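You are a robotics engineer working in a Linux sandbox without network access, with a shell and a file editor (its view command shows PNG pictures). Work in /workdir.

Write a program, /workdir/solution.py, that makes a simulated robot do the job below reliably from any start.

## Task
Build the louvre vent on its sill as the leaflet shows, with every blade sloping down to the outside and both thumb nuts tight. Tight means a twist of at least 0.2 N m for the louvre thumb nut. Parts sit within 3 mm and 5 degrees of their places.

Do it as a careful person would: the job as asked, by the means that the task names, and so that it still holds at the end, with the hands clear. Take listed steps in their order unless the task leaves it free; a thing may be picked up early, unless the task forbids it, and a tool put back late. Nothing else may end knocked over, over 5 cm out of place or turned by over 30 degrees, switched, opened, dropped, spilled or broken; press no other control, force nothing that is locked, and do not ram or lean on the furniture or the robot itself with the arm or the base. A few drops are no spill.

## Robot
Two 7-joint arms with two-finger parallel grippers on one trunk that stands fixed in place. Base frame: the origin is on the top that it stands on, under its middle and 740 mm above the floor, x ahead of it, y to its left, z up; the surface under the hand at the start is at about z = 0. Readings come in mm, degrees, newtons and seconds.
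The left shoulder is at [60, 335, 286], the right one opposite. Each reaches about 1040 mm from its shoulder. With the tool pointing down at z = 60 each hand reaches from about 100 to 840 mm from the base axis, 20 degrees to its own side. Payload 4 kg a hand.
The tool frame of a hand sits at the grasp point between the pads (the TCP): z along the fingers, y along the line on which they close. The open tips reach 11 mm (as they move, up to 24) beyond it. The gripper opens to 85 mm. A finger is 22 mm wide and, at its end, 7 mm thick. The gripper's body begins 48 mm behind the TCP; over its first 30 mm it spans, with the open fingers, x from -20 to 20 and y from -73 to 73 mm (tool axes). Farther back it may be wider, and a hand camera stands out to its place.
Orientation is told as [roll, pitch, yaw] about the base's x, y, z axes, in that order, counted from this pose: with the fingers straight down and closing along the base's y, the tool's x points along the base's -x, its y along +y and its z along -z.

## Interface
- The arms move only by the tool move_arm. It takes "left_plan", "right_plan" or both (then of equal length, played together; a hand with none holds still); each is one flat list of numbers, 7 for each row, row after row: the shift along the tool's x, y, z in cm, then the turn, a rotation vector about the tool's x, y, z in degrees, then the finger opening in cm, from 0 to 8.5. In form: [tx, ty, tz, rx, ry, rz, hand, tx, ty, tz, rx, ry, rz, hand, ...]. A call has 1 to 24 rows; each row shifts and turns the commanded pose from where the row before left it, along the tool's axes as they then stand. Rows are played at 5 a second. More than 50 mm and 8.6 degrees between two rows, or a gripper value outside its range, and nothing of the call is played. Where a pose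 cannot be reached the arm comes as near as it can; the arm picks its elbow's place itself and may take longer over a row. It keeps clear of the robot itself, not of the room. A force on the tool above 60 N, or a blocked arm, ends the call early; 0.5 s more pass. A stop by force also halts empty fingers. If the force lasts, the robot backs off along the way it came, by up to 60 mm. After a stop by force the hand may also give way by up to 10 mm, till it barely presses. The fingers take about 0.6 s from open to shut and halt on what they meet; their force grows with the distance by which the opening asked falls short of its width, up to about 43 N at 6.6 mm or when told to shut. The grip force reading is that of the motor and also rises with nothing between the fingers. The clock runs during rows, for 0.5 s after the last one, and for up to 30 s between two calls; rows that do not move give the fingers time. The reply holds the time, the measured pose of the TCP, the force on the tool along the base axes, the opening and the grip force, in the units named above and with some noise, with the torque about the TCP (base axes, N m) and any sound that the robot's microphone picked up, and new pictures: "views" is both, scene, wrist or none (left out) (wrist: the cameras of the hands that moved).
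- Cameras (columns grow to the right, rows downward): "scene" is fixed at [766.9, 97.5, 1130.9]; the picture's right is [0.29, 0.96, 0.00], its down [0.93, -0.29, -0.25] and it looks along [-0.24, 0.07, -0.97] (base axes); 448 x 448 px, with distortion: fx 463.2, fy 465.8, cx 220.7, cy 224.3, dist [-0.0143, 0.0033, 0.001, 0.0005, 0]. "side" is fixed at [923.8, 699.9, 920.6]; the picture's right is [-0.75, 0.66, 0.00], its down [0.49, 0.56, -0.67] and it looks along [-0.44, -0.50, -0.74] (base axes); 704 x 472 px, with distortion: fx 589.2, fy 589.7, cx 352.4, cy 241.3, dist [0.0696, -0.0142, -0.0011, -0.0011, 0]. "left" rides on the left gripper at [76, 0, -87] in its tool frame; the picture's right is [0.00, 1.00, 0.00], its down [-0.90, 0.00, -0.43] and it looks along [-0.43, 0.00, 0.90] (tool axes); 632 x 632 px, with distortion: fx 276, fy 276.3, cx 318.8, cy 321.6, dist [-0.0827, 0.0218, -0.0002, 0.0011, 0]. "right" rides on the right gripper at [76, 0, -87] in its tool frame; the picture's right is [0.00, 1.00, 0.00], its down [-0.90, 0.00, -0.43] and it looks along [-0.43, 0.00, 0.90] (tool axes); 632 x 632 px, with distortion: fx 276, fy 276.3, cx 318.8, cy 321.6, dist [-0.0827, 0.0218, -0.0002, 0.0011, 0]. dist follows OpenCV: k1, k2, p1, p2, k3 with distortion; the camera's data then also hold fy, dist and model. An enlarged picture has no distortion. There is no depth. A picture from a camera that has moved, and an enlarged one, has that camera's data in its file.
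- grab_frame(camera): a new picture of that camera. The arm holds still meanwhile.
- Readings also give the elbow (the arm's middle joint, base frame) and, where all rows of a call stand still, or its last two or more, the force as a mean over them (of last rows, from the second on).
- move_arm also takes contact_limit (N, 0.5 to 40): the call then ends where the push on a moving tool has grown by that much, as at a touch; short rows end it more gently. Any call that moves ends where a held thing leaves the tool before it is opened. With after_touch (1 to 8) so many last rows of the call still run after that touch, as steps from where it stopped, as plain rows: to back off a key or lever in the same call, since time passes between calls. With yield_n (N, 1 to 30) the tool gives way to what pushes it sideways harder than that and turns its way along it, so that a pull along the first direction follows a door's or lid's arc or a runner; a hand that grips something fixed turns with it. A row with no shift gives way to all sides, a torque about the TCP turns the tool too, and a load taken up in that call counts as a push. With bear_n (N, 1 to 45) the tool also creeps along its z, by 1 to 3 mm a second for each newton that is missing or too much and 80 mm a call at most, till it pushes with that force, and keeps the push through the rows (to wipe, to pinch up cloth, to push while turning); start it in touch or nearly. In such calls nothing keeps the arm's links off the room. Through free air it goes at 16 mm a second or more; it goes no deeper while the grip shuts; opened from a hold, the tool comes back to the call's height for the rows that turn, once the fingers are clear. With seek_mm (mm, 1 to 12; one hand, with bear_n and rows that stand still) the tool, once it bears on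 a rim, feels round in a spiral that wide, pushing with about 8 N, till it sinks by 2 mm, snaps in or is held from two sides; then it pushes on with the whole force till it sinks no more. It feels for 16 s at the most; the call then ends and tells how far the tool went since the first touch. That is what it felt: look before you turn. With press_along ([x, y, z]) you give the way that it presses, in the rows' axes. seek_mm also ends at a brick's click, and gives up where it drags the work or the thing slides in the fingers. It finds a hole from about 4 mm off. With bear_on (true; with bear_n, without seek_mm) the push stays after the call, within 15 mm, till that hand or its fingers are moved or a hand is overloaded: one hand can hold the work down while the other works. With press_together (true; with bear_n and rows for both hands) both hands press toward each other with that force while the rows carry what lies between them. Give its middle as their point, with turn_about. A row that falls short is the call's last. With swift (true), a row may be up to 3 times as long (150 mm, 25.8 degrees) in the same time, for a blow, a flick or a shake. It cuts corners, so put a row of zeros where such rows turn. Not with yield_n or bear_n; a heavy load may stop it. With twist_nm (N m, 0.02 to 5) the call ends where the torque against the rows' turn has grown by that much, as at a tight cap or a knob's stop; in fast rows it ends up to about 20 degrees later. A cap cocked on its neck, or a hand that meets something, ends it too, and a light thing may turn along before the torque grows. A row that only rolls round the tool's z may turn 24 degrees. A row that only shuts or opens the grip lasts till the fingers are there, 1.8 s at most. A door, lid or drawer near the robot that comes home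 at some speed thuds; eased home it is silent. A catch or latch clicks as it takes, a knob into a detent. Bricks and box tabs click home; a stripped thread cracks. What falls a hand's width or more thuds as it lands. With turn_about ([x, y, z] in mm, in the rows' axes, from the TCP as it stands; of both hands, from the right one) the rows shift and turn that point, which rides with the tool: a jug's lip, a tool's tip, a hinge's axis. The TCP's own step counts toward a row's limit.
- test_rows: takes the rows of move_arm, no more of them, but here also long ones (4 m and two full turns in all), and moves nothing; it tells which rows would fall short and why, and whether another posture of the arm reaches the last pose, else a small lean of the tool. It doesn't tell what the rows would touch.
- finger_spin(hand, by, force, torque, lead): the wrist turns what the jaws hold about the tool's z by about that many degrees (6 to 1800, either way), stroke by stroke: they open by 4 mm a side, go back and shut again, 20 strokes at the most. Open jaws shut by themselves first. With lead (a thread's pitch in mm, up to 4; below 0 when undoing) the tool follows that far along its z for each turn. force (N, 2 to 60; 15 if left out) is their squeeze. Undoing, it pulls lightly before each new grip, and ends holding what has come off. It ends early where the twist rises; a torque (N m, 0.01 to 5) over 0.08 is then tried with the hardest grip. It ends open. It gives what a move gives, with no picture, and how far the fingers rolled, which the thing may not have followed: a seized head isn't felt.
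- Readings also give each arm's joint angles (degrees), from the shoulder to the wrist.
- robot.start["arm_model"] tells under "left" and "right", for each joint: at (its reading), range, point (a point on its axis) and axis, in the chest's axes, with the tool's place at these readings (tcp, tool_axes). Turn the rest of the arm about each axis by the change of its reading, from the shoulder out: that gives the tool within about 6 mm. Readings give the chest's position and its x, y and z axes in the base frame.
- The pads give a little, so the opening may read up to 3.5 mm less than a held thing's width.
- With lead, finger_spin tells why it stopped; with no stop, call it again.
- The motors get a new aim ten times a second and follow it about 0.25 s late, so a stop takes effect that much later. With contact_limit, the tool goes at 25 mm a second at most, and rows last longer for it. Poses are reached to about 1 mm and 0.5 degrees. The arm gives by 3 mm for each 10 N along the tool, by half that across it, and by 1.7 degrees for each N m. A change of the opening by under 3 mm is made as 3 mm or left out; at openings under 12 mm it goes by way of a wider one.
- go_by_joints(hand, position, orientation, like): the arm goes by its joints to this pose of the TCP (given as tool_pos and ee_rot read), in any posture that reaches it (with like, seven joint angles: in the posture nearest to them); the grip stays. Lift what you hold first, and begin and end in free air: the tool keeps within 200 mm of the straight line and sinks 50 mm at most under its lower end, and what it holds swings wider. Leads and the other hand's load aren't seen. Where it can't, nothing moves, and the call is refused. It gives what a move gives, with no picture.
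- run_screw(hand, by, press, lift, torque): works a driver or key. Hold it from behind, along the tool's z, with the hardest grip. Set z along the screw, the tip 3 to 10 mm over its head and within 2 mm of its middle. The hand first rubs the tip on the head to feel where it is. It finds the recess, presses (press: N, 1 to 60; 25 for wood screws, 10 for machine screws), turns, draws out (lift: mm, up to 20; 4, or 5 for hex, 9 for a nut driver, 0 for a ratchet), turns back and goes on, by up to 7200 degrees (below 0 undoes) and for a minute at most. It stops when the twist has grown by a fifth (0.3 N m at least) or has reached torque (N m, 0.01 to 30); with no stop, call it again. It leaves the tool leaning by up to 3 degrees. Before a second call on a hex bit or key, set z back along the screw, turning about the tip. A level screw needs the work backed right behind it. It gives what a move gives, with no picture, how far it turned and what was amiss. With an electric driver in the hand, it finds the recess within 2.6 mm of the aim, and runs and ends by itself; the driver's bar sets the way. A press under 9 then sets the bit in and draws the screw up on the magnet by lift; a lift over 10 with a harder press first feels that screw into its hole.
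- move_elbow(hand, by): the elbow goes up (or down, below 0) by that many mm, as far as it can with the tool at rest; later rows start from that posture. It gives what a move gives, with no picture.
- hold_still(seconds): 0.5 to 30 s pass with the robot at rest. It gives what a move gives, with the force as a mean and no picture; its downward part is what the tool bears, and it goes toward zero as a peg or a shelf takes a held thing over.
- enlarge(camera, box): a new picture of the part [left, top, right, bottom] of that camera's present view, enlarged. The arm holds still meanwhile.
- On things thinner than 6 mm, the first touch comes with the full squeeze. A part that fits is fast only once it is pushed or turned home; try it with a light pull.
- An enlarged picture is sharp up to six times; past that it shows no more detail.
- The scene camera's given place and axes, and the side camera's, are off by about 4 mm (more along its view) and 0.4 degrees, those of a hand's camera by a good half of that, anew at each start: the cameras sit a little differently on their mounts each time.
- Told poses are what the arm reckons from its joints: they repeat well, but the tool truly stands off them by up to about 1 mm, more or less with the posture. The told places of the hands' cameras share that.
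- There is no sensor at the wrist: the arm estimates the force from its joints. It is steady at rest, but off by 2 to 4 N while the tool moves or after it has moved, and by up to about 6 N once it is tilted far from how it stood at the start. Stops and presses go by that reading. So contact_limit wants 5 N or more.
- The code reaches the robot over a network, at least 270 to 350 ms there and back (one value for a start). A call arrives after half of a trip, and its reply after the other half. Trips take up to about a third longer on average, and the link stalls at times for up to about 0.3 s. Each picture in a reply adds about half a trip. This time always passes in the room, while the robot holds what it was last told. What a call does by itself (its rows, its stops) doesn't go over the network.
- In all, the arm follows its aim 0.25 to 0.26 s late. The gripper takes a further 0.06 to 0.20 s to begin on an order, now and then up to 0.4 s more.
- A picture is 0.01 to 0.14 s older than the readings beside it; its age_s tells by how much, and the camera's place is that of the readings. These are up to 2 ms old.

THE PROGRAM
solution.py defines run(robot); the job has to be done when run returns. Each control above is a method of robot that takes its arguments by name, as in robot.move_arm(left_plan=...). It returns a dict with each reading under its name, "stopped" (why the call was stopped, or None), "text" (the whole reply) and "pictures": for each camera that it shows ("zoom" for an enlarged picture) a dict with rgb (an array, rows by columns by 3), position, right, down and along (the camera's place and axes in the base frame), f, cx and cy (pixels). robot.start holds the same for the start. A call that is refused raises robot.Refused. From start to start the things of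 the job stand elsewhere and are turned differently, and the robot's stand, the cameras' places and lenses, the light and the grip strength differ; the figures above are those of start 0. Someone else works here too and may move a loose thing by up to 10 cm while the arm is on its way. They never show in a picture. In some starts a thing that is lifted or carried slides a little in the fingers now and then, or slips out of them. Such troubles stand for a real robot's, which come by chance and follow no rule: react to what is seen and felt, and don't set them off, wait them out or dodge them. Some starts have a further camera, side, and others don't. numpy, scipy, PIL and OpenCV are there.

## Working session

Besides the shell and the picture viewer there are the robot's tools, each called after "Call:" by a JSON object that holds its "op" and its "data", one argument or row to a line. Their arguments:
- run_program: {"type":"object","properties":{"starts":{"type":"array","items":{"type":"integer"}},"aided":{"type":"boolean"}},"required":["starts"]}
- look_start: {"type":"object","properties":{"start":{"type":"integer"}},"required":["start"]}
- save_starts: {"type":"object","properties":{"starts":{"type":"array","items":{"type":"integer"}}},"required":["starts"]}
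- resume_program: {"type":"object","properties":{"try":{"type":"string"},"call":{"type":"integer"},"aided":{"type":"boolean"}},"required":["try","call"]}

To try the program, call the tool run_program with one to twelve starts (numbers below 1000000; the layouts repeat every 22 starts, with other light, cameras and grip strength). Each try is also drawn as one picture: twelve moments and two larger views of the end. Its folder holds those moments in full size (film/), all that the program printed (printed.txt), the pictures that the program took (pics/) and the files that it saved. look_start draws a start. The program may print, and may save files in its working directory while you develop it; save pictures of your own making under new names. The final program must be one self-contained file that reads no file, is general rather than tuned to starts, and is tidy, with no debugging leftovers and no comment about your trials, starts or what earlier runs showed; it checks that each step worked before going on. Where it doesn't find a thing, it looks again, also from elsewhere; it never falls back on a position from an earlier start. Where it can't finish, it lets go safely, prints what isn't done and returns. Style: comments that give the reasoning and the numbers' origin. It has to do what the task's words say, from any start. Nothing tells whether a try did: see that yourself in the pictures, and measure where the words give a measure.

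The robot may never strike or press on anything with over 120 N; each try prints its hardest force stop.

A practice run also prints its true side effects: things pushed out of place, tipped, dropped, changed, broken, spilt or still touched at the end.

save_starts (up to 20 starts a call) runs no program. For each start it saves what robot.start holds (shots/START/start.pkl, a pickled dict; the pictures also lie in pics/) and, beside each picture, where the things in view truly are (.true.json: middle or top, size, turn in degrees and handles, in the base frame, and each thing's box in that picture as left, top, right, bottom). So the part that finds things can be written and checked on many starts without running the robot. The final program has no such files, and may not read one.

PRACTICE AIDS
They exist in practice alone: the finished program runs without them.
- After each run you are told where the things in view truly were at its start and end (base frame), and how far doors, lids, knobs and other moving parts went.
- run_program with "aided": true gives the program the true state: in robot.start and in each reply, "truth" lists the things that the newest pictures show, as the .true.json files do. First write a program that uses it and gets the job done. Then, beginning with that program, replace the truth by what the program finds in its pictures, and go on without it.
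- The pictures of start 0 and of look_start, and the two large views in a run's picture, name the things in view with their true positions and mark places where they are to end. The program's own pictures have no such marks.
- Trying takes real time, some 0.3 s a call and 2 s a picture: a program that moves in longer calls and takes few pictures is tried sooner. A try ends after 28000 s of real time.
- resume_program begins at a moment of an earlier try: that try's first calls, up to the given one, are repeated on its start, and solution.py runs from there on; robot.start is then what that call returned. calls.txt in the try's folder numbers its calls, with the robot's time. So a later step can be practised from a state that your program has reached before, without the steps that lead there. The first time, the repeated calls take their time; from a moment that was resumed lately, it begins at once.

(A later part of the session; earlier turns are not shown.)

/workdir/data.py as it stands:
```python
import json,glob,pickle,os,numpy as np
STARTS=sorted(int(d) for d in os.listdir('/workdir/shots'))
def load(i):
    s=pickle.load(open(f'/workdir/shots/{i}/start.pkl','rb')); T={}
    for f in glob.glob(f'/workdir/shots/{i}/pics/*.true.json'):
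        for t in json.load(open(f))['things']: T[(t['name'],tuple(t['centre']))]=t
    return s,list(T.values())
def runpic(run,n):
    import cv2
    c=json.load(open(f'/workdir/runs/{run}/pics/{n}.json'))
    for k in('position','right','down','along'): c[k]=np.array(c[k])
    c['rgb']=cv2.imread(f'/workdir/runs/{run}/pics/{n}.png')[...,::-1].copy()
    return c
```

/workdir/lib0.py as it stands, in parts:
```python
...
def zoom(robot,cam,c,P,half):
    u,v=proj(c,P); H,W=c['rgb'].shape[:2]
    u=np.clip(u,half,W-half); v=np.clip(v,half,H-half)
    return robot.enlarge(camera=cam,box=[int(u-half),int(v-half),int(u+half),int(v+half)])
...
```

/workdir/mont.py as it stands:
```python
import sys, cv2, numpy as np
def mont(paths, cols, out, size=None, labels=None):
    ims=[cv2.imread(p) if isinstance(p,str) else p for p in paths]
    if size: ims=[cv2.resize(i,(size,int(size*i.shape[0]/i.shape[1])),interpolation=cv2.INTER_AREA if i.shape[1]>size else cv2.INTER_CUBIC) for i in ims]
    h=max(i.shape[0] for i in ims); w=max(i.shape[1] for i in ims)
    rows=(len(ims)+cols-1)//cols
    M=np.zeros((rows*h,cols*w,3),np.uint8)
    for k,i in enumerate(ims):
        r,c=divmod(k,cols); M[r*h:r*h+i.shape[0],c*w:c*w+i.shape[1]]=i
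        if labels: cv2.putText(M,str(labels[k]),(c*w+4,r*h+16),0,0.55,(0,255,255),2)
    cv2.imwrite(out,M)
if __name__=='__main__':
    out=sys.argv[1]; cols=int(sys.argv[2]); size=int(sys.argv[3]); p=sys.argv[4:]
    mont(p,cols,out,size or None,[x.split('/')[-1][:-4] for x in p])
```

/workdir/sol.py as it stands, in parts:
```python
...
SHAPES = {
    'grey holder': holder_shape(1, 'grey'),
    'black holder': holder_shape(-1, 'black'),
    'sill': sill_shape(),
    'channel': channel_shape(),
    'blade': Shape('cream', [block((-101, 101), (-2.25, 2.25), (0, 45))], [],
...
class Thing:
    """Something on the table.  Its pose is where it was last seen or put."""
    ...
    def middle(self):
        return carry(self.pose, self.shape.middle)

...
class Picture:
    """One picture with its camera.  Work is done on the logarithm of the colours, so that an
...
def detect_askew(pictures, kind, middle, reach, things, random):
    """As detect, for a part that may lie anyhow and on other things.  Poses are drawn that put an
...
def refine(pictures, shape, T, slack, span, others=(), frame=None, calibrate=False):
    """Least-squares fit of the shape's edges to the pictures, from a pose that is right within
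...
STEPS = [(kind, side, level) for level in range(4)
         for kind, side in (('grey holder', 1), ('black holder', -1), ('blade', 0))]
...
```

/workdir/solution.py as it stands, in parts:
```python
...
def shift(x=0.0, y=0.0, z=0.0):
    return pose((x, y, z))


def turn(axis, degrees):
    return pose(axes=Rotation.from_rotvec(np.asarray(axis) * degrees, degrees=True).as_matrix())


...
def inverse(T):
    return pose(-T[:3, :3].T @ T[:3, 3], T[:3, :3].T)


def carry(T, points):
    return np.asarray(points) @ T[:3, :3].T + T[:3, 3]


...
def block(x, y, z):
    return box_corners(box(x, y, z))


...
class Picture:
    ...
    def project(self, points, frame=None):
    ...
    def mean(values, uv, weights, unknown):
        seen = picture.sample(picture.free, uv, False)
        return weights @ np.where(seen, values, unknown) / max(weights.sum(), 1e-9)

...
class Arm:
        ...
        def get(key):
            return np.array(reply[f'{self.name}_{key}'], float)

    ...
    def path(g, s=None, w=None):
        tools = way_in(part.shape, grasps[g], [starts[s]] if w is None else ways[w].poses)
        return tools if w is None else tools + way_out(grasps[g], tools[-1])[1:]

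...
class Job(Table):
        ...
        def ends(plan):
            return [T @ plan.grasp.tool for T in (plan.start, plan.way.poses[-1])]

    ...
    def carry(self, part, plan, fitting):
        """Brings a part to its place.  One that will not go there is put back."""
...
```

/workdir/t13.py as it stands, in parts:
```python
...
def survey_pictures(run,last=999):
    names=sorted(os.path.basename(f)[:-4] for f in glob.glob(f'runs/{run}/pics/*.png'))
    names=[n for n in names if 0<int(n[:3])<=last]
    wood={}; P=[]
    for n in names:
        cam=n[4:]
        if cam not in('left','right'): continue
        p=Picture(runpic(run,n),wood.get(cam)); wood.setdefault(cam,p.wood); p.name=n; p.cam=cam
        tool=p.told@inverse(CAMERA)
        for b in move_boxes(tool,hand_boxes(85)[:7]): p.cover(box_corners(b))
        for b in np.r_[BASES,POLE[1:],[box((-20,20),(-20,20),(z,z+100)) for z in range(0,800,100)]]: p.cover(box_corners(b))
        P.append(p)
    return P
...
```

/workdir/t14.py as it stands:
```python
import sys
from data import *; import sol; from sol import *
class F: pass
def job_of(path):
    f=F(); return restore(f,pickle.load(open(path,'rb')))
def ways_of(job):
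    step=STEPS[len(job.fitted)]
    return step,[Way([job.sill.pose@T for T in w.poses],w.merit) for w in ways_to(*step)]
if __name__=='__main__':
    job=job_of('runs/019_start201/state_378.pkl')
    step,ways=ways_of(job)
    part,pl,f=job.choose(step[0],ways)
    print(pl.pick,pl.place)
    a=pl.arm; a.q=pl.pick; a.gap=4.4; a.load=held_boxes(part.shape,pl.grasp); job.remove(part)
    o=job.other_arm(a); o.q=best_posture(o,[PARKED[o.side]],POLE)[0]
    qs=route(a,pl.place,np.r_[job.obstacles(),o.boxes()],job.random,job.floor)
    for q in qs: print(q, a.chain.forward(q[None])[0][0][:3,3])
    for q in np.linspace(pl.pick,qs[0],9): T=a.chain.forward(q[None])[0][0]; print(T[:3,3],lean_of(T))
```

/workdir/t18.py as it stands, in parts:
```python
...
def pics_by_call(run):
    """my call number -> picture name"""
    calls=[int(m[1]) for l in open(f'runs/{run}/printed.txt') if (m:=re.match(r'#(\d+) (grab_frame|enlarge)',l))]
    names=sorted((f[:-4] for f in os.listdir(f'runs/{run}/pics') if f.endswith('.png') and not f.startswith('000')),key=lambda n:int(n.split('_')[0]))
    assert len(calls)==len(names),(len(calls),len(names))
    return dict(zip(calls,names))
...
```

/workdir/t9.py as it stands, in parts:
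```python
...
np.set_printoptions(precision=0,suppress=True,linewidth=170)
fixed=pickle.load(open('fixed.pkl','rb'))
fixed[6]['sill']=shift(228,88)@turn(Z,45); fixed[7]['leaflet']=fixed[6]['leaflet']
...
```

```bash
cd /workdir && cat > t45.py <<'E'
# old vs new build on the same pictures
import importlib,sys,pickle,numpy as np
from data import runpic
from t18 import pics_by_call
run='031_start887'
st=pickle.load(open(f'runs/{run}/state_687.pkl','rb'))
names=pics_by_call(run); calls=[c for c in names if c<687][-40:]
hand={c:[l for l in open(f'runs/{run}/printed.txt') if l.startswith(f'#{c} ')][0].split()[2] for c in calls}
calls=[c for c in calls if hand[c]=='left'][-4:]
out=[]
for m in ('final_preview','solution'):
    M=importlib.import_module(m)
    things=[M.Thing(k,T) for k,T,_ in st['things']]
    a=st['arms'][0]
    ps=[M.Picture(runpic(run,names[c]),a['wood'],a['fix']) for c in calls]
    head=[t for t in things if t.kind=='head'][0]
    r=M.detect_askew(ps,'head',head.middle(),200,[t for t in things if t is not head],np.random.default_rng(0))
    sill=[t for t in things if t.kind=='sill'][0]
    r2=M.refine(ps,sill.shape,sill.pose,(2,)*6,3)
    print(m,[(round(s,4),T[:3,3].round(3)) for s,T in r],r2[1],r2[0][:3,3], M.STEPS[:4], M.SHAPES['nut'].points.sum(), M.SHAPES['rack'].inside.sum())
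E
python3 t45.py
```

```text
final_preview [(0.269, array([200.97, 130.14,  26.87])), (0.1838, array([75.93, 80.85, 17.66])), (0.1582, array([109.53, 118.54,  20.33])), (0.0787, array([155.83,  94.92,  11.68])), (0.0389, array([119.56,  48.71,  29.72])), (0.0389, array([78.44, 15.01, 17.43]))] 0.7388655464726965 [227.1   84.47   0.13] [('grey holder', 1, 0), ('black holder', -1, 0), ('blade', 0, 0), ('grey holder', 1, 1)] 2470.3999999999996 2544.0
solution [(0.269, array([200.97, 130.14,  26.87])), (0.1838, array([75.93, 80.85, 17.66])), (0.1582, array([109.53, 118.54,  20.33])), (0.0787, array([155.83,  94.92,  11.68])), (0.0389, array([119.56,  48.71,  29.72])), (0.0389, array([78.44, 15.01, 17.43]))] 0.7388655464726965 [227.1   84.47   0.13] [('grey holder', 1, 0), ('black holder', -1, 0), ('blade', 0, 0), ('grey holder', 1, 1)] 2470.3999999999996 2544.0
```

Call:
{"op": "run_program", "data": {
  "starts": [1100,1101,1102,1103,1104,1105,1106,1107,1108,1109]
}}

```text
start 1100: the program ran to its end; ended at 2163 s after 555 calls; force stops 0; side effects: none; picture: runs/033_start1100/film.png
truly, at the start (base frame, mm): blade holder middle [568.0, -8.0, 20.0], turned 81.0 degrees; blade holder middle [545.0, 348.0, 20.0], turned 82.0 degrees; louvre blade middle [577.0, 144.0, 31.0], turned 96.0 degrees; blade holder middle [546.0, -104.0, 20.0], turned 98.0 degrees; blade holder middle [572.0, 438.0, 20.0], turned 75.0 degrees; louvre blade middle [542.0, 140.0, 31.0], turned 96.0 degrees; blade holder middle [427.0, -37.0, 20.0], turned 76.0 degrees; blade holder middle [333.0, 381.0, 20.0], turned 125.0 degrees; louvre blade middle [508.0, 136.0, 31.0], turned 96.0 degrees; blade holder middle [490.0, -32.0, 20.0], turned 101.0 degrees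; blade holder middle [425.0, 378.0, 20.0], turned 92.0 degrees; louvre blade middle [473.0, 132.0, 31.0], turned 96.0 degrees; louvre head middle [311.0, 529.0, 6.0], turned 163.0 degrees; jamb channel middle [358.0, -49.0, 80.0], turned 120.0 degrees; jamb channel middle [455.0, 296.0, 80.0], turned -81.0 degrees; louvre thumb nut middle [477.0, -140.0, 8.0], turned 72.0 degrees
truly, at the end (base frame, mm): blade holder middle [350.0, 64.0, 80.0], turned 90.0 degrees; blade holder middle [350.0, 277.0, 40.0], turned 90.0 degrees; louvre blade middle [350.0, 171.0, 161.0], turned -90.0 degrees; blade holder middle [350.0, 64.0, 40.0], turned 90.0 degrees; blade holder middle [350.0, 277.0, 120.0], turned 90.0 degrees; louvre blade middle [350.0, 170.0, 121.0], turned 90.0 degrees; blade holder middle [350.0, 64.0, 160.0], turned 90.0 degrees; blade holder middle [350.0, 277.0, 160.0], turned 90.0 degrees; louvre blade middle [350.0, 170.0, 81.0], turned -90.0 degrees; blade holder middle [350.0, 64.0, 120.0], turned 90.0 degrees; blade holder middle [350.0, 277.0, 80.0], turned 90.0 degrees; louvre blade middle [350.0, 171.0, 41.0], turned -90.0 degrees; louvre head middle [350.0, 170.0, 179.0], turned -90.0 degrees; jamb channel middle [350.0, 62.0, 100.0], turned 90.0 degrees; jamb channel middle [350.0, 279.0, 100.0], turned -90.0 degrees; louvre thumb nut middle [350.0, 58.0, 193.0], turned 138.0 degrees
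a view is left out: the left arm was stopped on its way: the arm fell short
setback: it slipped out of the left hand
The louvre vent is built and both nuts are tight.

start 1101: the program ran to its end; ended at 1821 s after 477 calls; force stops 0; side effects: none; picture: runs/033_start1101/film.png
truly, at the start (base frame, mm): blade holder middle [574.0, -108.0, 20.0], turned 99.0 degrees; blade holder middle [353.0, 153.0, 20.0], turned 165.0 degrees; louvre blade middle [475.0, 4.0, 31.0], turned 135.0 degrees; blade holder middle [673.0, -238.0, 20.0], turned 133.0 degrees; blade holder middle [271.0, 207.0, 20.0], turned 136.0 degrees; louvre blade middle [450.0, -21.0, 31.0], turned 135.0 degrees; blade holder middle [524.0, -241.0, 20.0], turned 141.0 degrees; blade holder middle [218.0, 53.0, 20.0], turned 148.0 degrees; louvre blade middle [426.0, -46.0, 31.0], turned 135.0 degrees; blade holder middle [592.0, -289.0, 20.0], turned 128.0 degrees; blade holder middle [253.0, 140.0, 20.0], turned 146.0 degrees; louvre blade middle [401.0, -71.0, 31.0], turned 135.0 degrees; louvre head middle [172.0, 211.0, 6.0], turned -131.0 degrees; jamb channel middle [464.0, -302.0, 80.0], turned 102.0 degrees; jamb channel middle [141.0, -53.0, 80.0], turned -75.0 degrees; louvre thumb nut middle [745.0, -304.0, 8.0], turned 142.0 degrees
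truly, at the end (base frame, mm): blade holder middle [415.0, -202.0, 120.0], turned 135.0 degrees; blade holder middle [265.0, -52.0, 40.0], turned 135.0 degrees; louvre blade middle [339.0, -127.0, 161.0], turned 135.0 degrees; blade holder middle [415.0, -202.0, 80.0], turned 135.0 degrees; blade holder middle [265.0, -52.0, 120.0], turned 135.0 degrees; louvre blade middle [340.0, -128.0, 121.0], turned 135.0 degrees; blade holder middle [415.0, -202.0, 160.0], turned 135.0 degrees; blade holder middle [265.0, -52.0, 160.0], turned 135.0 degrees; louvre blade middle [339.0, -127.0, 81.0], turned 135.0 degrees; blade holder middle [415.0, -202.0, 40.0], turned 135.0 degrees; blade holder middle [265.0, -52.0, 80.0], turned 135.0 degrees; louvre blade middle [339.0, -127.0, 41.0], turned 135.0 degrees; louvre head middle [340.0, -127.0, 179.0], turned -45.0 degrees; jamb channel middle [417.0, -203.0, 100.0], turned 135.0 degrees; jamb channel middle [264.0, -51.0, 100.0], turned -45.0 degrees; louvre thumb nut middle [419.0, -207.0, 193.0], turned 133.0 degrees
The louvre vent is built and both nuts are tight.

start 1102: the program ran to its end; ended at 1922 s after 498 calls; force stops 0; side effects: none; picture: runs/033_start1102/film.png
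truly, at the start (base frame, mm): blade holder middle [593.0, -63.0, 20.0], turned 161.0 degrees; blade holder middle [322.0, 145.0, 20.0], turned 141.0 degrees; louvre blade middle [452.0, 23.0, 31.0], turned 137.0 degrees; blade holder middle [664.0, -210.0, 20.0], turned 153.0 degrees; blade holder middle [244.0, 223.0, 20.0], turned 134.0 degrees; louvre blade middle [429.0, -3.0, 31.0], turned 137.0 degrees; blade holder middle [581.0, -147.0, 20.0], turned 119.0 degrees; blade holder middle [255.0, 78.0, 20.0], turned 151.0 degrees; louvre blade middle [405.0, -28.0, 31.0], turned 137.0 degrees; blade holder middle [594.0, -267.0, 20.0], turned 135.0 degrees; blade holder middle [209.0, 125.0, 20.0], turned 106.0 degrees; louvre blade middle [381.0, -54.0, 31.0], turned 137.0 degrees; louvre head middle [123.0, 212.0, 6.0], turned -141.0 degrees; jamb channel middle [489.0, -257.0, 80.0], turned 126.0 degrees; jamb channel middle [114.0, -2.0, 80.0], turned -74.0 degrees; louvre thumb nut middle [696.0, -289.0, 8.0], turned 131.0 degrees
truly, at the end (base frame, mm): blade holder middle [414.0, -202.0, 80.0], turned 135.0 degrees; blade holder middle [264.0, -52.0, 80.0], turned 135.0 degrees; louvre blade middle [339.0, -127.0, 161.0], turned -45.0 degrees; blade holder middle [414.0, -202.0, 40.0], turned 135.0 degrees; blade holder middle [264.0, -52.0, 40.0], turned 135.0 degrees; louvre blade middle [339.0, -127.0, 121.0], turned -45.0 degrees; blade holder middle [414.0, -202.0, 120.0], turned 135.0 degrees; blade holder middle [264.0, -52.0, 120.0], turned 135.0 degrees; louvre blade middle [339.0, -127.0, 81.0], turned -45.0 degrees; blade holder middle [414.0, -202.0, 160.0], turned 135.0 degrees; blade holder middle [264.0, -52.0, 160.0], turned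 135.0 degrees; louvre blade middle [339.0, -127.0, 41.0], turned -45.0 degrees; louvre head middle [339.0, -127.0, 179.0], turned -45.0 degrees; jamb channel middle [263.0, -51.0, 100.0], turned -45.0 degrees; jamb channel middle [415.0, -203.0, 100.0], turned 135.0 degrees; louvre thumb nut middle [418.0, -206.0, 193.0], turned 93.0 degrees
The louvre vent is built and both nuts are tight.

start 1103: the program ran to its end; ended at 2075 s after 521 calls; force stops 0; side effects: none; picture: runs/033_start1103/film.png
truly, at the start (base frame, mm): blade holder middle [596.0, -156.0, 20.0], turned 135.0 degrees; blade holder middle [335.0, 36.0, 20.0], turned 159.0 degrees; louvre blade middle [519.0, -18.0, 31.0], turned 117.0 degrees; blade holder middle [650.0, -267.0, 20.0], turned 140.0 degrees; blade holder middle [363.0, 151.0, 20.0], turned 117.0 degrees; louvre blade middle [488.0, -34.0, 31.0], turned 117.0 degrees; blade holder middle [531.0, -217.0, 20.0], turned 136.0 degrees; blade holder middle [293.0, 113.0, 20.0], turned 138.0 degrees; louvre blade middle [456.0, -50.0, 31.0], turned 117.0 degrees; blade holder middle [611.0, -224.0, 20.0], turned 135.0 degrees; blade holder middle [172.0, 124.0, 20.0], turned 129.0 degrees; louvre blade middle [425.0, -66.0, 31.0], turned 117.0 degrees; louvre head middle [154.0, 225.0, 6.0], turned -130.0 degrees; jamb channel middle [578.0, -308.0, 80.0], turned 125.0 degrees; jamb channel middle [219.0, 22.0, 80.0], turned -48.0 degrees; louvre thumb nut middle [644.0, -385.0, 8.0], turned 147.0 degrees
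truly, at the end (base frame, mm): blade holder middle [414.0, -202.0, 80.0], turned 135.0 degrees; blade holder middle [264.0, -52.0, 120.0], turned 135.0 degrees; louvre blade middle [339.0, -127.0, 161.0], turned -45.0 degrees; blade holder middle [414.0, -202.0, 160.0], turned 135.0 degrees; blade holder middle [264.0, -52.0, 80.0], turned 135.0 degrees; louvre blade middle [339.0, -127.0, 121.0], turned -45.0 degrees; blade holder middle [414.0, -202.0, 120.0], turned 135.0 degrees; blade holder middle [264.0, -52.0, 40.0], turned 135.0 degrees; louvre blade middle [339.0, -127.0, 81.0], turned -45.0 degrees; blade holder middle [414.0, -202.0, 40.0], turned 135.0 degrees; blade holder middle [264.0, -52.0, 160.0], turned 135.0 degrees; louvre blade middle [339.0, -127.0, 41.0], turned -45.0 degrees; louvre head middle [338.0, -126.0, 179.0], turned -45.0 degrees; jamb channel middle [415.0, -203.0, 100.0], turned 135.0 degrees; jamb channel middle [263.0, -51.0, 100.0], turned -45.0 degrees; louvre thumb nut middle [260.0, -48.0, 193.0], turned 135.0 degrees
setback: a grey holder is not where it was
The louvre vent is built and both nuts are tight.

start 1104: the program ran to its end; ended at 1764 s after 465 calls; force stops 0; side effects: none; picture: runs/033_start1104/film.png
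truly, at the start (base frame, mm): blade holder middle [613.0, -134.0, 20.0], turned 132.0 degrees; blade holder middle [380.0, 96.0, 20.0], turned 149.0 degrees; louvre blade middle [535.0, 8.0, 31.0], turned 134.0 degrees; blade holder middle [661.0, -297.0, 20.0], turned 129.0 degrees; blade holder middle [275.0, 211.0, 20.0], turned 141.0 degrees; louvre blade middle [510.0, -17.0, 31.0], turned 134.0 degrees; blade holder middle [555.0, -168.0, 20.0], turned 149.0 degrees; blade holder middle [282.0, 107.0, 20.0], turned 139.0 degrees; louvre blade middle [485.0, -41.0, 31.0], turned 134.0 degrees; blade holder middle [620.0, -244.0, 20.0], turned 168.0 degrees; blade holder middle [338.0, 148.0, 20.0], turned 129.0 degrees; louvre blade middle [460.0, -66.0, 31.0], turned 134.0 degrees; louvre head middle [97.0, 169.0, 6.0], turned -117.0 degrees; jamb channel middle [443.0, -310.0, 80.0], turned 139.0 degrees; jamb channel middle [147.0, -2.0, 80.0], turned -28.0 degrees; louvre thumb nut middle [537.0, -272.0, 8.0], turned 102.0 degrees
truly, at the end (base frame, mm): blade holder middle [414.0, -202.0, 160.0], turned 135.0 degrees; blade holder middle [264.0, -52.0, 80.0], turned 135.0 degrees; louvre blade middle [339.0, -128.0, 161.0], turned -45.0 degrees; blade holder middle [414.0, -203.0, 80.0], turned 135.0 degrees; blade holder middle [264.0, -52.0, 40.0], turned 135.0 degrees; louvre blade middle [339.0, -128.0, 121.0], turned -45.0 degrees; blade holder middle [414.0, -202.0, 120.0], turned 135.0 degrees; blade holder middle [264.0, -52.0, 160.0], turned 135.0 degrees; louvre blade middle [339.0, -128.0, 81.0], turned -45.0 degrees; blade holder middle [414.0, -203.0, 40.0], turned 135.0 degrees; blade holder middle [264.0, -52.0, 120.0], turned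 135.0 degrees; louvre blade middle [339.0, -128.0, 41.0], turned -45.0 degrees; louvre head middle [339.0, -127.0, 179.0], turned -45.0 degrees; jamb channel middle [415.0, -204.0, 100.0], turned 135.0 degrees; jamb channel middle [263.0, -50.0, 100.0], turned -45.0 degrees; louvre thumb nut middle [260.0, -48.0, 193.0], turned -153.0 degrees
The louvre vent is built and both nuts are tight.

start 1105: the program ran to its end; ended at 1806 s after 465 calls; force stops 0; side effects: none; picture: runs/033_start1105/film.png
truly, at the start (base frame, mm): blade holder middle [627.0, -102.0, 20.0], turned 135.0 degrees; blade holder middle [331.0, 157.0, 20.0], turned 130.0 degrees; louvre blade middle [480.0, 12.0, 31.0], turned 121.0 degrees; blade holder middle [660.0, -152.0, 20.0], turned 135.0 degrees; blade holder middle [311.0, 213.0, 20.0], turned 117.0 degrees; louvre blade middle [450.0, -6.0, 31.0], turned 121.0 degrees; blade holder middle [555.0, -185.0, 20.0], turned 145.0 degrees; blade holder middle [188.0, 70.0, 20.0], turned 138.0 degrees; louvre blade middle [420.0, -24.0, 31.0], turned 121.0 degrees; blade holder middle [493.0, -260.0, 20.0], turned 141.0 degrees; blade holder middle [145.0, 111.0, 20.0], turned 133.0 degrees; louvre blade middle [390.0, -42.0, 31.0], turned 121.0 degrees; louvre head middle [68.0, 180.0, 6.0], turned -139.0 degrees; jamb channel middle [533.0, -360.0, 80.0], turned 121.0 degrees; jamb channel middle [139.0, -72.0, 80.0], turned -49.0 degrees; louvre thumb nut middle [653.0, -252.0, 8.0], turned 116.0 degrees
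truly, at the end (base frame, mm): blade holder middle [415.0, -203.0, 40.0], turned 135.0 degrees; blade holder middle [265.0, -52.0, 80.0], turned 135.0 degrees; louvre blade middle [340.0, -128.0, 161.0], turned -45.0 degrees; blade holder middle [415.0, -203.0, 80.0], turned 135.0 degrees; blade holder middle [265.0, -52.0, 40.0], turned 135.0 degrees; louvre blade middle [340.0, -128.0, 121.0], turned -45.0 degrees; blade holder middle [415.0, -203.0, 120.0], turned 135.0 degrees; blade holder middle [265.0, -52.0, 160.0], turned 135.0 degrees; louvre blade middle [340.0, -128.0, 81.0], turned -45.0 degrees; blade holder middle [415.0, -203.0, 160.0], turned 135.0 degrees; blade holder middle [265.0, -52.0, 120.0], turned 135.0 degrees; louvre blade middle [340.0, -128.0, 41.0], turned -45.0 degrees; louvre head middle [340.0, -127.0, 179.0], turned -45.0 degrees; jamb channel middle [417.0, -204.0, 100.0], turned 135.0 degrees; jamb channel middle [264.0, -50.0, 100.0], turned -45.0 degrees; louvre thumb nut middle [261.0, -48.0, 193.0], turned -105.0 degrees
The louvre vent is built and both nuts are tight.

start 1106: the program ran to its end; ended at 2306 s after 588 calls; force stops 0; side effects: none; picture: runs/033_start1106/film.png
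truly, at the start (base frame, mm): blade holder middle [298.0, -160.0, 20.0], turned 27.0 degrees; blade holder middle [458.0, 84.0, 20.0], turned 55.0 degrees; louvre blade middle [394.0, -48.0, 31.0], turned 50.0 degrees; blade holder middle [103.0, -240.0, 20.0], turned 57.0 degrees; blade holder middle [531.0, 152.0, 20.0], turned 61.0 degrees; louvre blade middle [367.0, -26.0, 31.0], turned 50.0 degrees; blade holder middle [153.0, -119.0, 20.0], turned 46.0 degrees; blade holder middle [429.0, 146.0, 20.0], turned 37.0 degrees; louvre blade middle [340.0, -4.0, 31.0], turned 50.0 degrees; blade holder middle [186.0, -172.0, 20.0], turned 7.0 degrees; blade holder middle [463.0, 205.0, 20.0], turned 40.0 degrees; louvre blade middle [313.0, 19.0, 31.0], turned 50.0 degrees; louvre head middle [469.0, 392.0, 6.0], turned 107.0 degrees; jamb channel middle [71.0, -87.0, 80.0], turned 22.0 degrees; jamb channel middle [347.0, 341.0, 80.0], turned -136.0 degrees; louvre thumb nut middle [21.0, -174.0, 8.0], turned 8.0 degrees
truly, at the end (base frame, mm): blade holder middle [151.0, 10.0, 160.0], turned 45.0 degrees; blade holder middle [301.0, 161.0, 160.0], turned 45.0 degrees; louvre blade middle [226.0, 86.0, 161.0], turned 45.0 degrees; blade holder middle [150.0, 10.0, 40.0], turned 45.0 degrees; blade holder middle [301.0, 161.0, 80.0], turned 45.0 degrees; louvre blade middle [226.0, 86.0, 121.0], turned 45.0 degrees; blade holder middle [151.0, 10.0, 120.0], turned 45.0 degrees; blade holder middle [301.0, 161.0, 120.0], turned 45.0 degrees; louvre blade middle [226.0, 86.0, 81.0], turned 45.0 degrees; blade holder middle [151.0, 10.0, 80.0], turned 45.0 degrees; blade holder middle [301.0, 161.0, 40.0], turned 45.0 degrees; louvre blade middle [226.0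, 86.0, 41.0], turned 45.0 degrees; louvre head middle [226.0, 86.0, 179.0], turned -135.0 degrees; jamb channel middle [149.0, 8.0, 100.0], turned 45.0 degrees; jamb channel middle [303.0, 162.0, 100.0], turned -135.0 degrees; louvre thumb nut middle [306.0, 165.0, 193.0], turned -155.0 degrees
setback: a grey holder is not where it was
channel: it does not slide on
The louvre vent is built and both nuts are tight.

start 1107: the program ran to its end; ended at 2023 s after 514 calls; force stops 0; side effects: none; picture: runs/033_start1107/film.png
truly, at the start (base frame, mm): blade holder middle [247.0, -159.0, 20.0], turned 47.0 degrees; blade holder middle [479.0, 93.0, 20.0], turned 46.0 degrees; louvre blade middle [384.0, -38.0, 31.0], turned 63.0 degrees; blade holder middle [214.0, -247.0, 20.0], turned 27.0 degrees; blade holder middle [569.0, 142.0, 20.0], turned 29.0 degrees; louvre blade middle [352.0, -22.0, 31.0], turned 63.0 degrees; blade holder middle [168.0, -109.0, 20.0], turned 71.0 degrees; blade holder middle [417.0, 126.0, 20.0], turned 52.0 degrees; louvre blade middle [321.0, -7.0, 31.0], turned 63.0 degrees; blade holder middle [64.0, -196.0, 20.0], turned 45.0 degrees; blade holder middle [462.0, 177.0, 20.0], turned 38.0 degrees; louvre blade middle [290.0, 9.0, 31.0], turned 63.0 degrees; louvre head middle [499.0, 322.0, 6.0], turned 147.0 degrees; jamb channel middle [54.0, -95.0, 80.0], turned 37.0 degrees; jamb channel middle [391.0, 253.0, 80.0], turned -115.0 degrees; louvre thumb nut middle [144.0, -275.0, 8.0], turned 17.0 degrees
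truly, at the end (base frame, mm): blade holder middle [152.0, 10.0, 80.0], turned 45.0 degrees; blade holder middle [301.0, 160.0, 160.0], turned 45.0 degrees; louvre blade middle [227.0, 85.0, 161.0], turned -135.0 degrees; blade holder middle [152.0, 10.0, 40.0], turned 45.0 degrees; blade holder middle [301.0, 161.0, 40.0], turned 45.0 degrees; louvre blade middle [226.0, 85.0, 121.0], turned -135.0 degrees; blade holder middle [152.0, 10.0, 120.0], turned 45.0 degrees; blade holder middle [301.0, 160.0, 80.0], turned 45.0 degrees; louvre blade middle [227.0, 86.0, 81.0], turned -135.0 degrees; blade holder middle [152.0, 10.0, 160.0], turned 45.0 degrees; blade holder middle [301.0, 160.0, 120.0], turned 45.0 degrees; louvre blade middle [227.0, 86.0, 41.0], turned -135.0 degrees; louvre head middle [226.0, 85.0, 179.0], turned -134.0 degrees; jamb channel middle [151.0, 8.0, 100.0], turned 45.0 degrees; jamb channel middle [302.0, 162.0, 100.0], turned -135.0 degrees; louvre thumb nut middle [306.0, 164.0, 193.0], turned 11.0 degrees
setback: the fingers closed to 18.5 mm on the nut
The louvre vent is built and both nuts are tight.

start 1108: the program ran to its end; ended at 1763 s after 459 calls; force stops 0; side effects: none; picture: runs/033_start1108/film.png
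truly, at the start (base frame, mm): blade holder middle [619.0, -121.0, 20.0], turned 124.0 degrees; blade holder middle [334.0, 118.0, 20.0], turned 140.0 degrees; louvre blade middle [467.0, 53.0, 31.0], turned 140.0 degrees; blade holder middle [656.0, -168.0, 20.0], turned 113.0 degrees; blade holder middle [318.0, 193.0, 20.0], turned 129.0 degrees; louvre blade middle [444.0, 26.0, 31.0], turned 140.0 degrees; blade holder middle [550.0, -179.0, 20.0], turned 142.0 degrees; blade holder middle [222.0, 26.0, 20.0], turned 138.0 degrees; louvre blade middle [422.0, 0.0, 31.0], turned 140.0 degrees; blade holder middle [530.0, -266.0, 20.0], turned 170.0 degrees; blade holder middle [224.0, 120.0, 20.0], turned 152.0 degrees; louvre blade middle [399.0, -27.0, 31.0], turned 140.0 degrees; louvre head middle [123.0, 157.0, 6.0], turned -127.0 degrees; jamb channel middle [361.0, -324.0, 80.0], turned 134.0 degrees; jamb channel middle [136.0, -100.0, 80.0], turned -48.0 degrees; louvre thumb nut middle [703.0, -232.0, 8.0], turned 105.0 degrees
truly, at the end (base frame, mm): blade holder middle [414.0, -202.0, 120.0], turned 135.0 degrees; blade holder middle [265.0, -51.0, 160.0], turned 135.0 degrees; louvre blade middle [339.0, -127.0, 161.0], turned 135.0 degrees; blade holder middle [414.0, -202.0, 40.0], turned 135.0 degrees; blade holder middle [265.0, -51.0, 120.0], turned 135.0 degrees; louvre blade middle [339.0, -127.0, 121.0], turned 135.0 degrees; blade holder middle [414.0, -202.0, 80.0], turned 135.0 degrees; blade holder middle [265.0, -51.0, 80.0], turned 135.0 degrees; louvre blade middle [339.0, -127.0, 81.0], turned 135.0 degrees; blade holder middle [414.0, -202.0, 160.0], turned 135.0 degrees; blade holder middle [265.0, -51.0, 40.0], turned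 135.0 degrees; louvre blade middle [339.0, -127.0, 41.0], turned 135.0 degrees; louvre head middle [339.0, -128.0, 179.0], turned -45.0 degrees; jamb channel middle [415.0, -203.0, 100.0], turned 135.0 degrees; jamb channel middle [263.0, -50.0, 100.0], turned -45.0 degrees; louvre thumb nut middle [260.0, -47.0, 193.0], turned 180.0 degrees
The louvre vent is built and both nuts are tight.

start 1109: the program ran to its end; ended at 1850 s after 481 calls; force stops 0; side effects: none; picture: runs/033_start1109/film.png
truly, at the start (base frame, mm): blade holder middle [577.0, -55.0, 20.0], turned 111.0 degrees; blade holder middle [344.0, 140.0, 20.0], turned 130.0 degrees; louvre blade middle [460.0, 59.0, 31.0], turned 142.0 degrees; blade holder middle [623.0, -134.0, 20.0], turned 102.0 degrees; blade holder middle [289.0, 178.0, 20.0], turned 118.0 degrees; louvre blade middle [439.0, 32.0, 31.0], turned 142.0 degrees; blade holder middle [472.0, -271.0, 20.0], turned 158.0 degrees; blade holder middle [184.0, 72.0, 20.0], turned 128.0 degrees; louvre blade middle [417.0, 4.0, 31.0], turned 142.0 degrees; blade holder middle [535.0, -110.0, 20.0], turned 143.0 degrees; blade holder middle [229.0, 139.0, 20.0], turned 159.0 degrees; louvre blade middle [396.0, -23.0, 31.0], turned 142.0 degrees; louvre head middle [170.0, 201.0, 6.0], turned -144.0 degrees; jamb channel middle [563.0, -309.0, 80.0], turned 170.0 degrees; jamb channel middle [115.0, -77.0, 80.0], turned -77.0 degrees; louvre thumb nut middle [703.0, -221.0, 8.0], turned 163.0 degrees
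truly, at the end (base frame, mm): blade holder middle [414.0, -202.0, 120.0], turned 135.0 degrees; blade holder middle [264.0, -52.0, 40.0], turned 135.0 degrees; louvre blade middle [339.0, -127.0, 161.0], turned 135.0 degrees; blade holder middle [414.0, -202.0, 40.0], turned 135.0 degrees; blade holder middle [264.0, -52.0, 80.0], turned 135.0 degrees; louvre blade middle [339.0, -127.0, 121.0], turned 135.0 degrees; blade holder middle [414.0, -202.0, 160.0], turned 135.0 degrees; blade holder middle [264.0, -52.0, 160.0], turned 135.0 degrees; louvre blade middle [339.0, -127.0, 81.0], turned 135.0 degrees; blade holder middle [414.0, -202.0, 80.0], turned 135.0 degrees; blade holder middle [264.0, -52.0, 120.0], turned 135.0 degrees; louvre blade middle [339.0, -127.0, 41.0], turned 135.0 degrees; louvre head middle [339.0, -127.0, 179.0], turned -45.0 degrees; jamb channel middle [263.0, -50.0, 100.0], turned -45.0 degrees; jamb channel middle [416.0, -203.0, 100.0], turned 135.0 degrees; louvre thumb nut middle [260.0, -48.0, 193.0], turned 176.0 degrees
The louvre vent is built and both nuts are tight.
```

```bash
cd /workdir && ls runs/033_start1100 runs/033_start1100/film && tail -12 runs/033_start1100/calls.txt | cut -c1-250; grep -c finger_spin runs/033_start110*/calls.txt
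```

```text
runs/033_start1100:
calls.txt
film
film.png
pics
printed.txt
solution.py

runs/033_start1100/film:
00_0s.png
01_48s.png
02_106s.png
03_194s.png
04_293s.png
05_488s.png
06_686s.png
07_1062s.png
08_1245s.png
09_1463s.png
10_1854s.png
11_2163s.png
543 2121.4 s go_by_joints
544 2121.8 s grab_frame
545 2122.5 s enlarge
546 2125.4 s move_arm
547 2138.9 s finger_spin
548 2140.4 s move_arm
549 2151.8 s finger_spin
550 2153.3 s move_arm
551 2155.3 s move_arm
552 2156.6 s move_arm
553 2156.9 s enlarge
554 2162.4 s go_by_joints
runs/033_start1100/calls.txt:10
runs/033_start1101/calls.txt:10
runs/033_start1102/calls.txt:10
runs/033_start1103/calls.txt:10
runs/033_start1104/calls.txt:10
runs/033_start1105/calls.txt:10
runs/033_start1106/calls.txt:10
runs/033_start1107/calls.txt:10
runs/033_start1108/calls.txt:10
runs/033_start1109/calls.txt:10
```

View /workdir/runs/033_start1106/film.png

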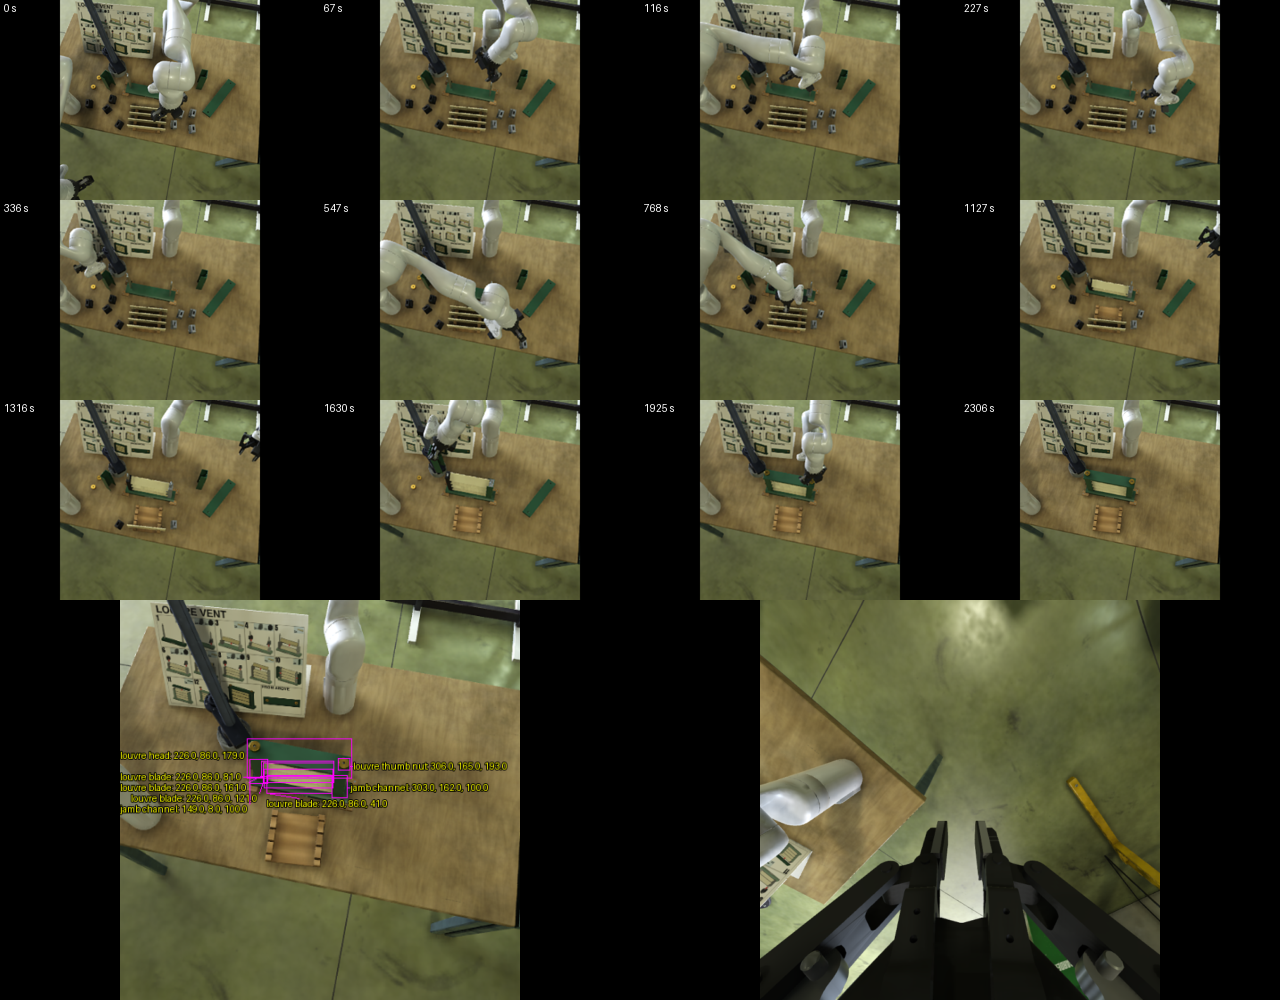

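```bash
cd /workdir && cat > t46.py <<'E'
import glob,os,cv2,json,numpy as np,sys
from data import runpic
import solution as S
runs=sorted(glob.glob(f'runs/{sys.argv[1]}_start*'))
mid={'1100':(350,170)}
rows=[];nuts=[]
for r in runs:
    n=r[-4:]; c=mid.get(n,(226,86) if n in('1106','1107') else (339,-127))
    last=cv2.imread(sorted(glob.glob(r+'/film/*.png'))[-1])
    p=S.Picture(runpic(os.path.basename(r),'000_scene'))
    k=last.shape[1]/p.size[0]
    u,v=p.project(np.array([[c[0],c[1],90.]]))[0]*k; h=int(85*k)
    im=cv2.getRectSubPix(last,(2*h,2*h),(float(u),float(v))); im=cv2.resize(im,(300,300),interpolation=cv2.INTER_CUBIC)
    cv2.putText(im,n,(4,18),0,0.6,(255,255,255),2); rows.append(im)
    z=sorted(glob.glob(r+'/pics/*zoom.png'),key=lambda f:int(os.path.basename(f).split('_')[0]))
    nuts.append(np.hstack([cv2.resize(cv2.imread(f),(150,150)) for f in (z[-3],z[-1])]))
g=lambda a:[np.hstack(a[i:i+5]) for i in (0,5)]
A,B=g(rows),g(nuts)
cv2.imwrite('v/ends.png',np.vstack([A[0],B[0],A[1],B[1]]))
E
python3 t46.py 033
```

```text
(no output)
```

View /workdir/v/ends.png

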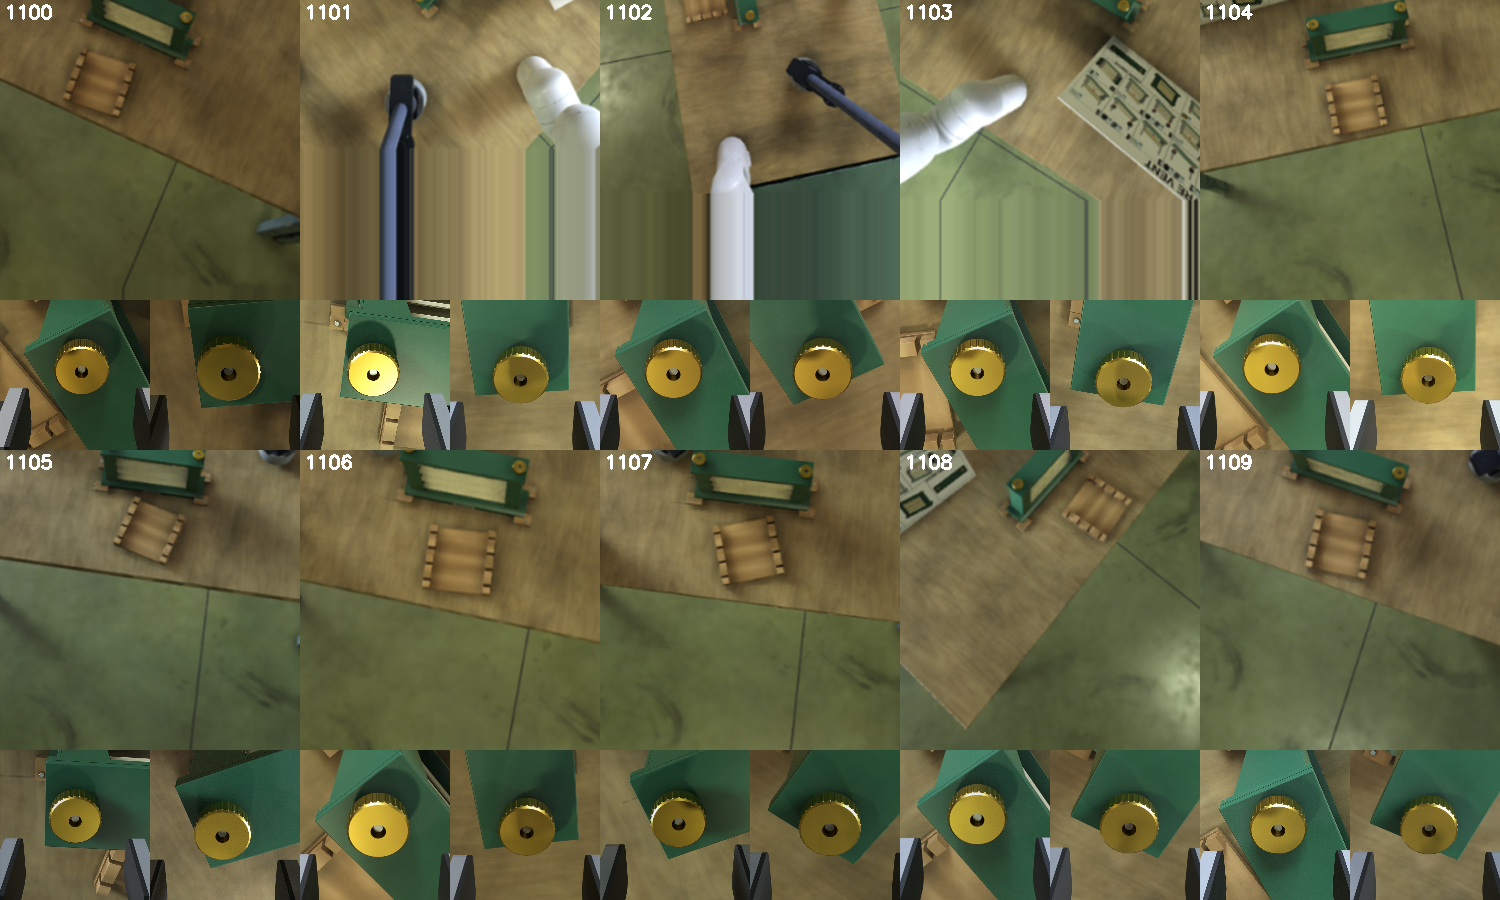

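```bash
cd /workdir && cat > t47.py <<'E'
import glob,os,cv2,json,numpy as np,sys,pickle
from data import runpic
import solution as S
fixed=pickle.load(open('fixed.pkl','rb')); fixed[6]['sill']=S.shift(228,88)@S.turn(S.Z,45)
runs=sorted(glob.glob(f'runs/{sys.argv[1]}_start*')); out=[]
for r in runs:
    n=int(r.split('start')[1]); T=fixed[n%22]['sill']
    names=sorted((os.path.basename(f)[:-4] for f in glob.glob(r+'/pics/*.png') if 'zoom' not in f),key=lambda f:int(f.split('_')[0]))[-14:]
    best=None
    pts=S.carry(T,S.block((-140,140),(-60,30),(0,200)))
    for nm in names:
        p=S.Picture(runpic(os.path.basename(r),nm)); e=S.carry(S.inverse(T),p.eye); uv=p.project(pts)
        sc=-e[1]-3*np.mean(np.maximum(np.abs(uv-316)-316,0))-1.0*np.maximum(uv[:,1].max()-480,0)
        if best is None or sc>best[0]: best=(sc,p,uv,nm,e)
    sc,p,uv,nm,e=best
    c=(uv.min(0)+uv.max(0))/2; h=int(min(np.ptp(uv,axis=0).max()/2+5,250))
    im=cv2.resize(cv2.getRectSubPix(p.rgb[...,::-1].copy(),(2*h,2*h),(float(c[0]),float(c[1]))),(370,370),interpolation=cv2.INTER_CUBIC)
    cv2.putText(im,f'{n} {nm} y{e[1]:.0f}',(4,18),0,0.55,(255,255,255),2); out.append(im)
out+=[out[0]*0]*(-len(out)%4)
cv2.imwrite('v/ends.png',np.vstack([np.hstack(out[i:i+4]) for i in range(0,len(out),4)]))
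E
python3 t47.py 033
```

```text
(no output)
```

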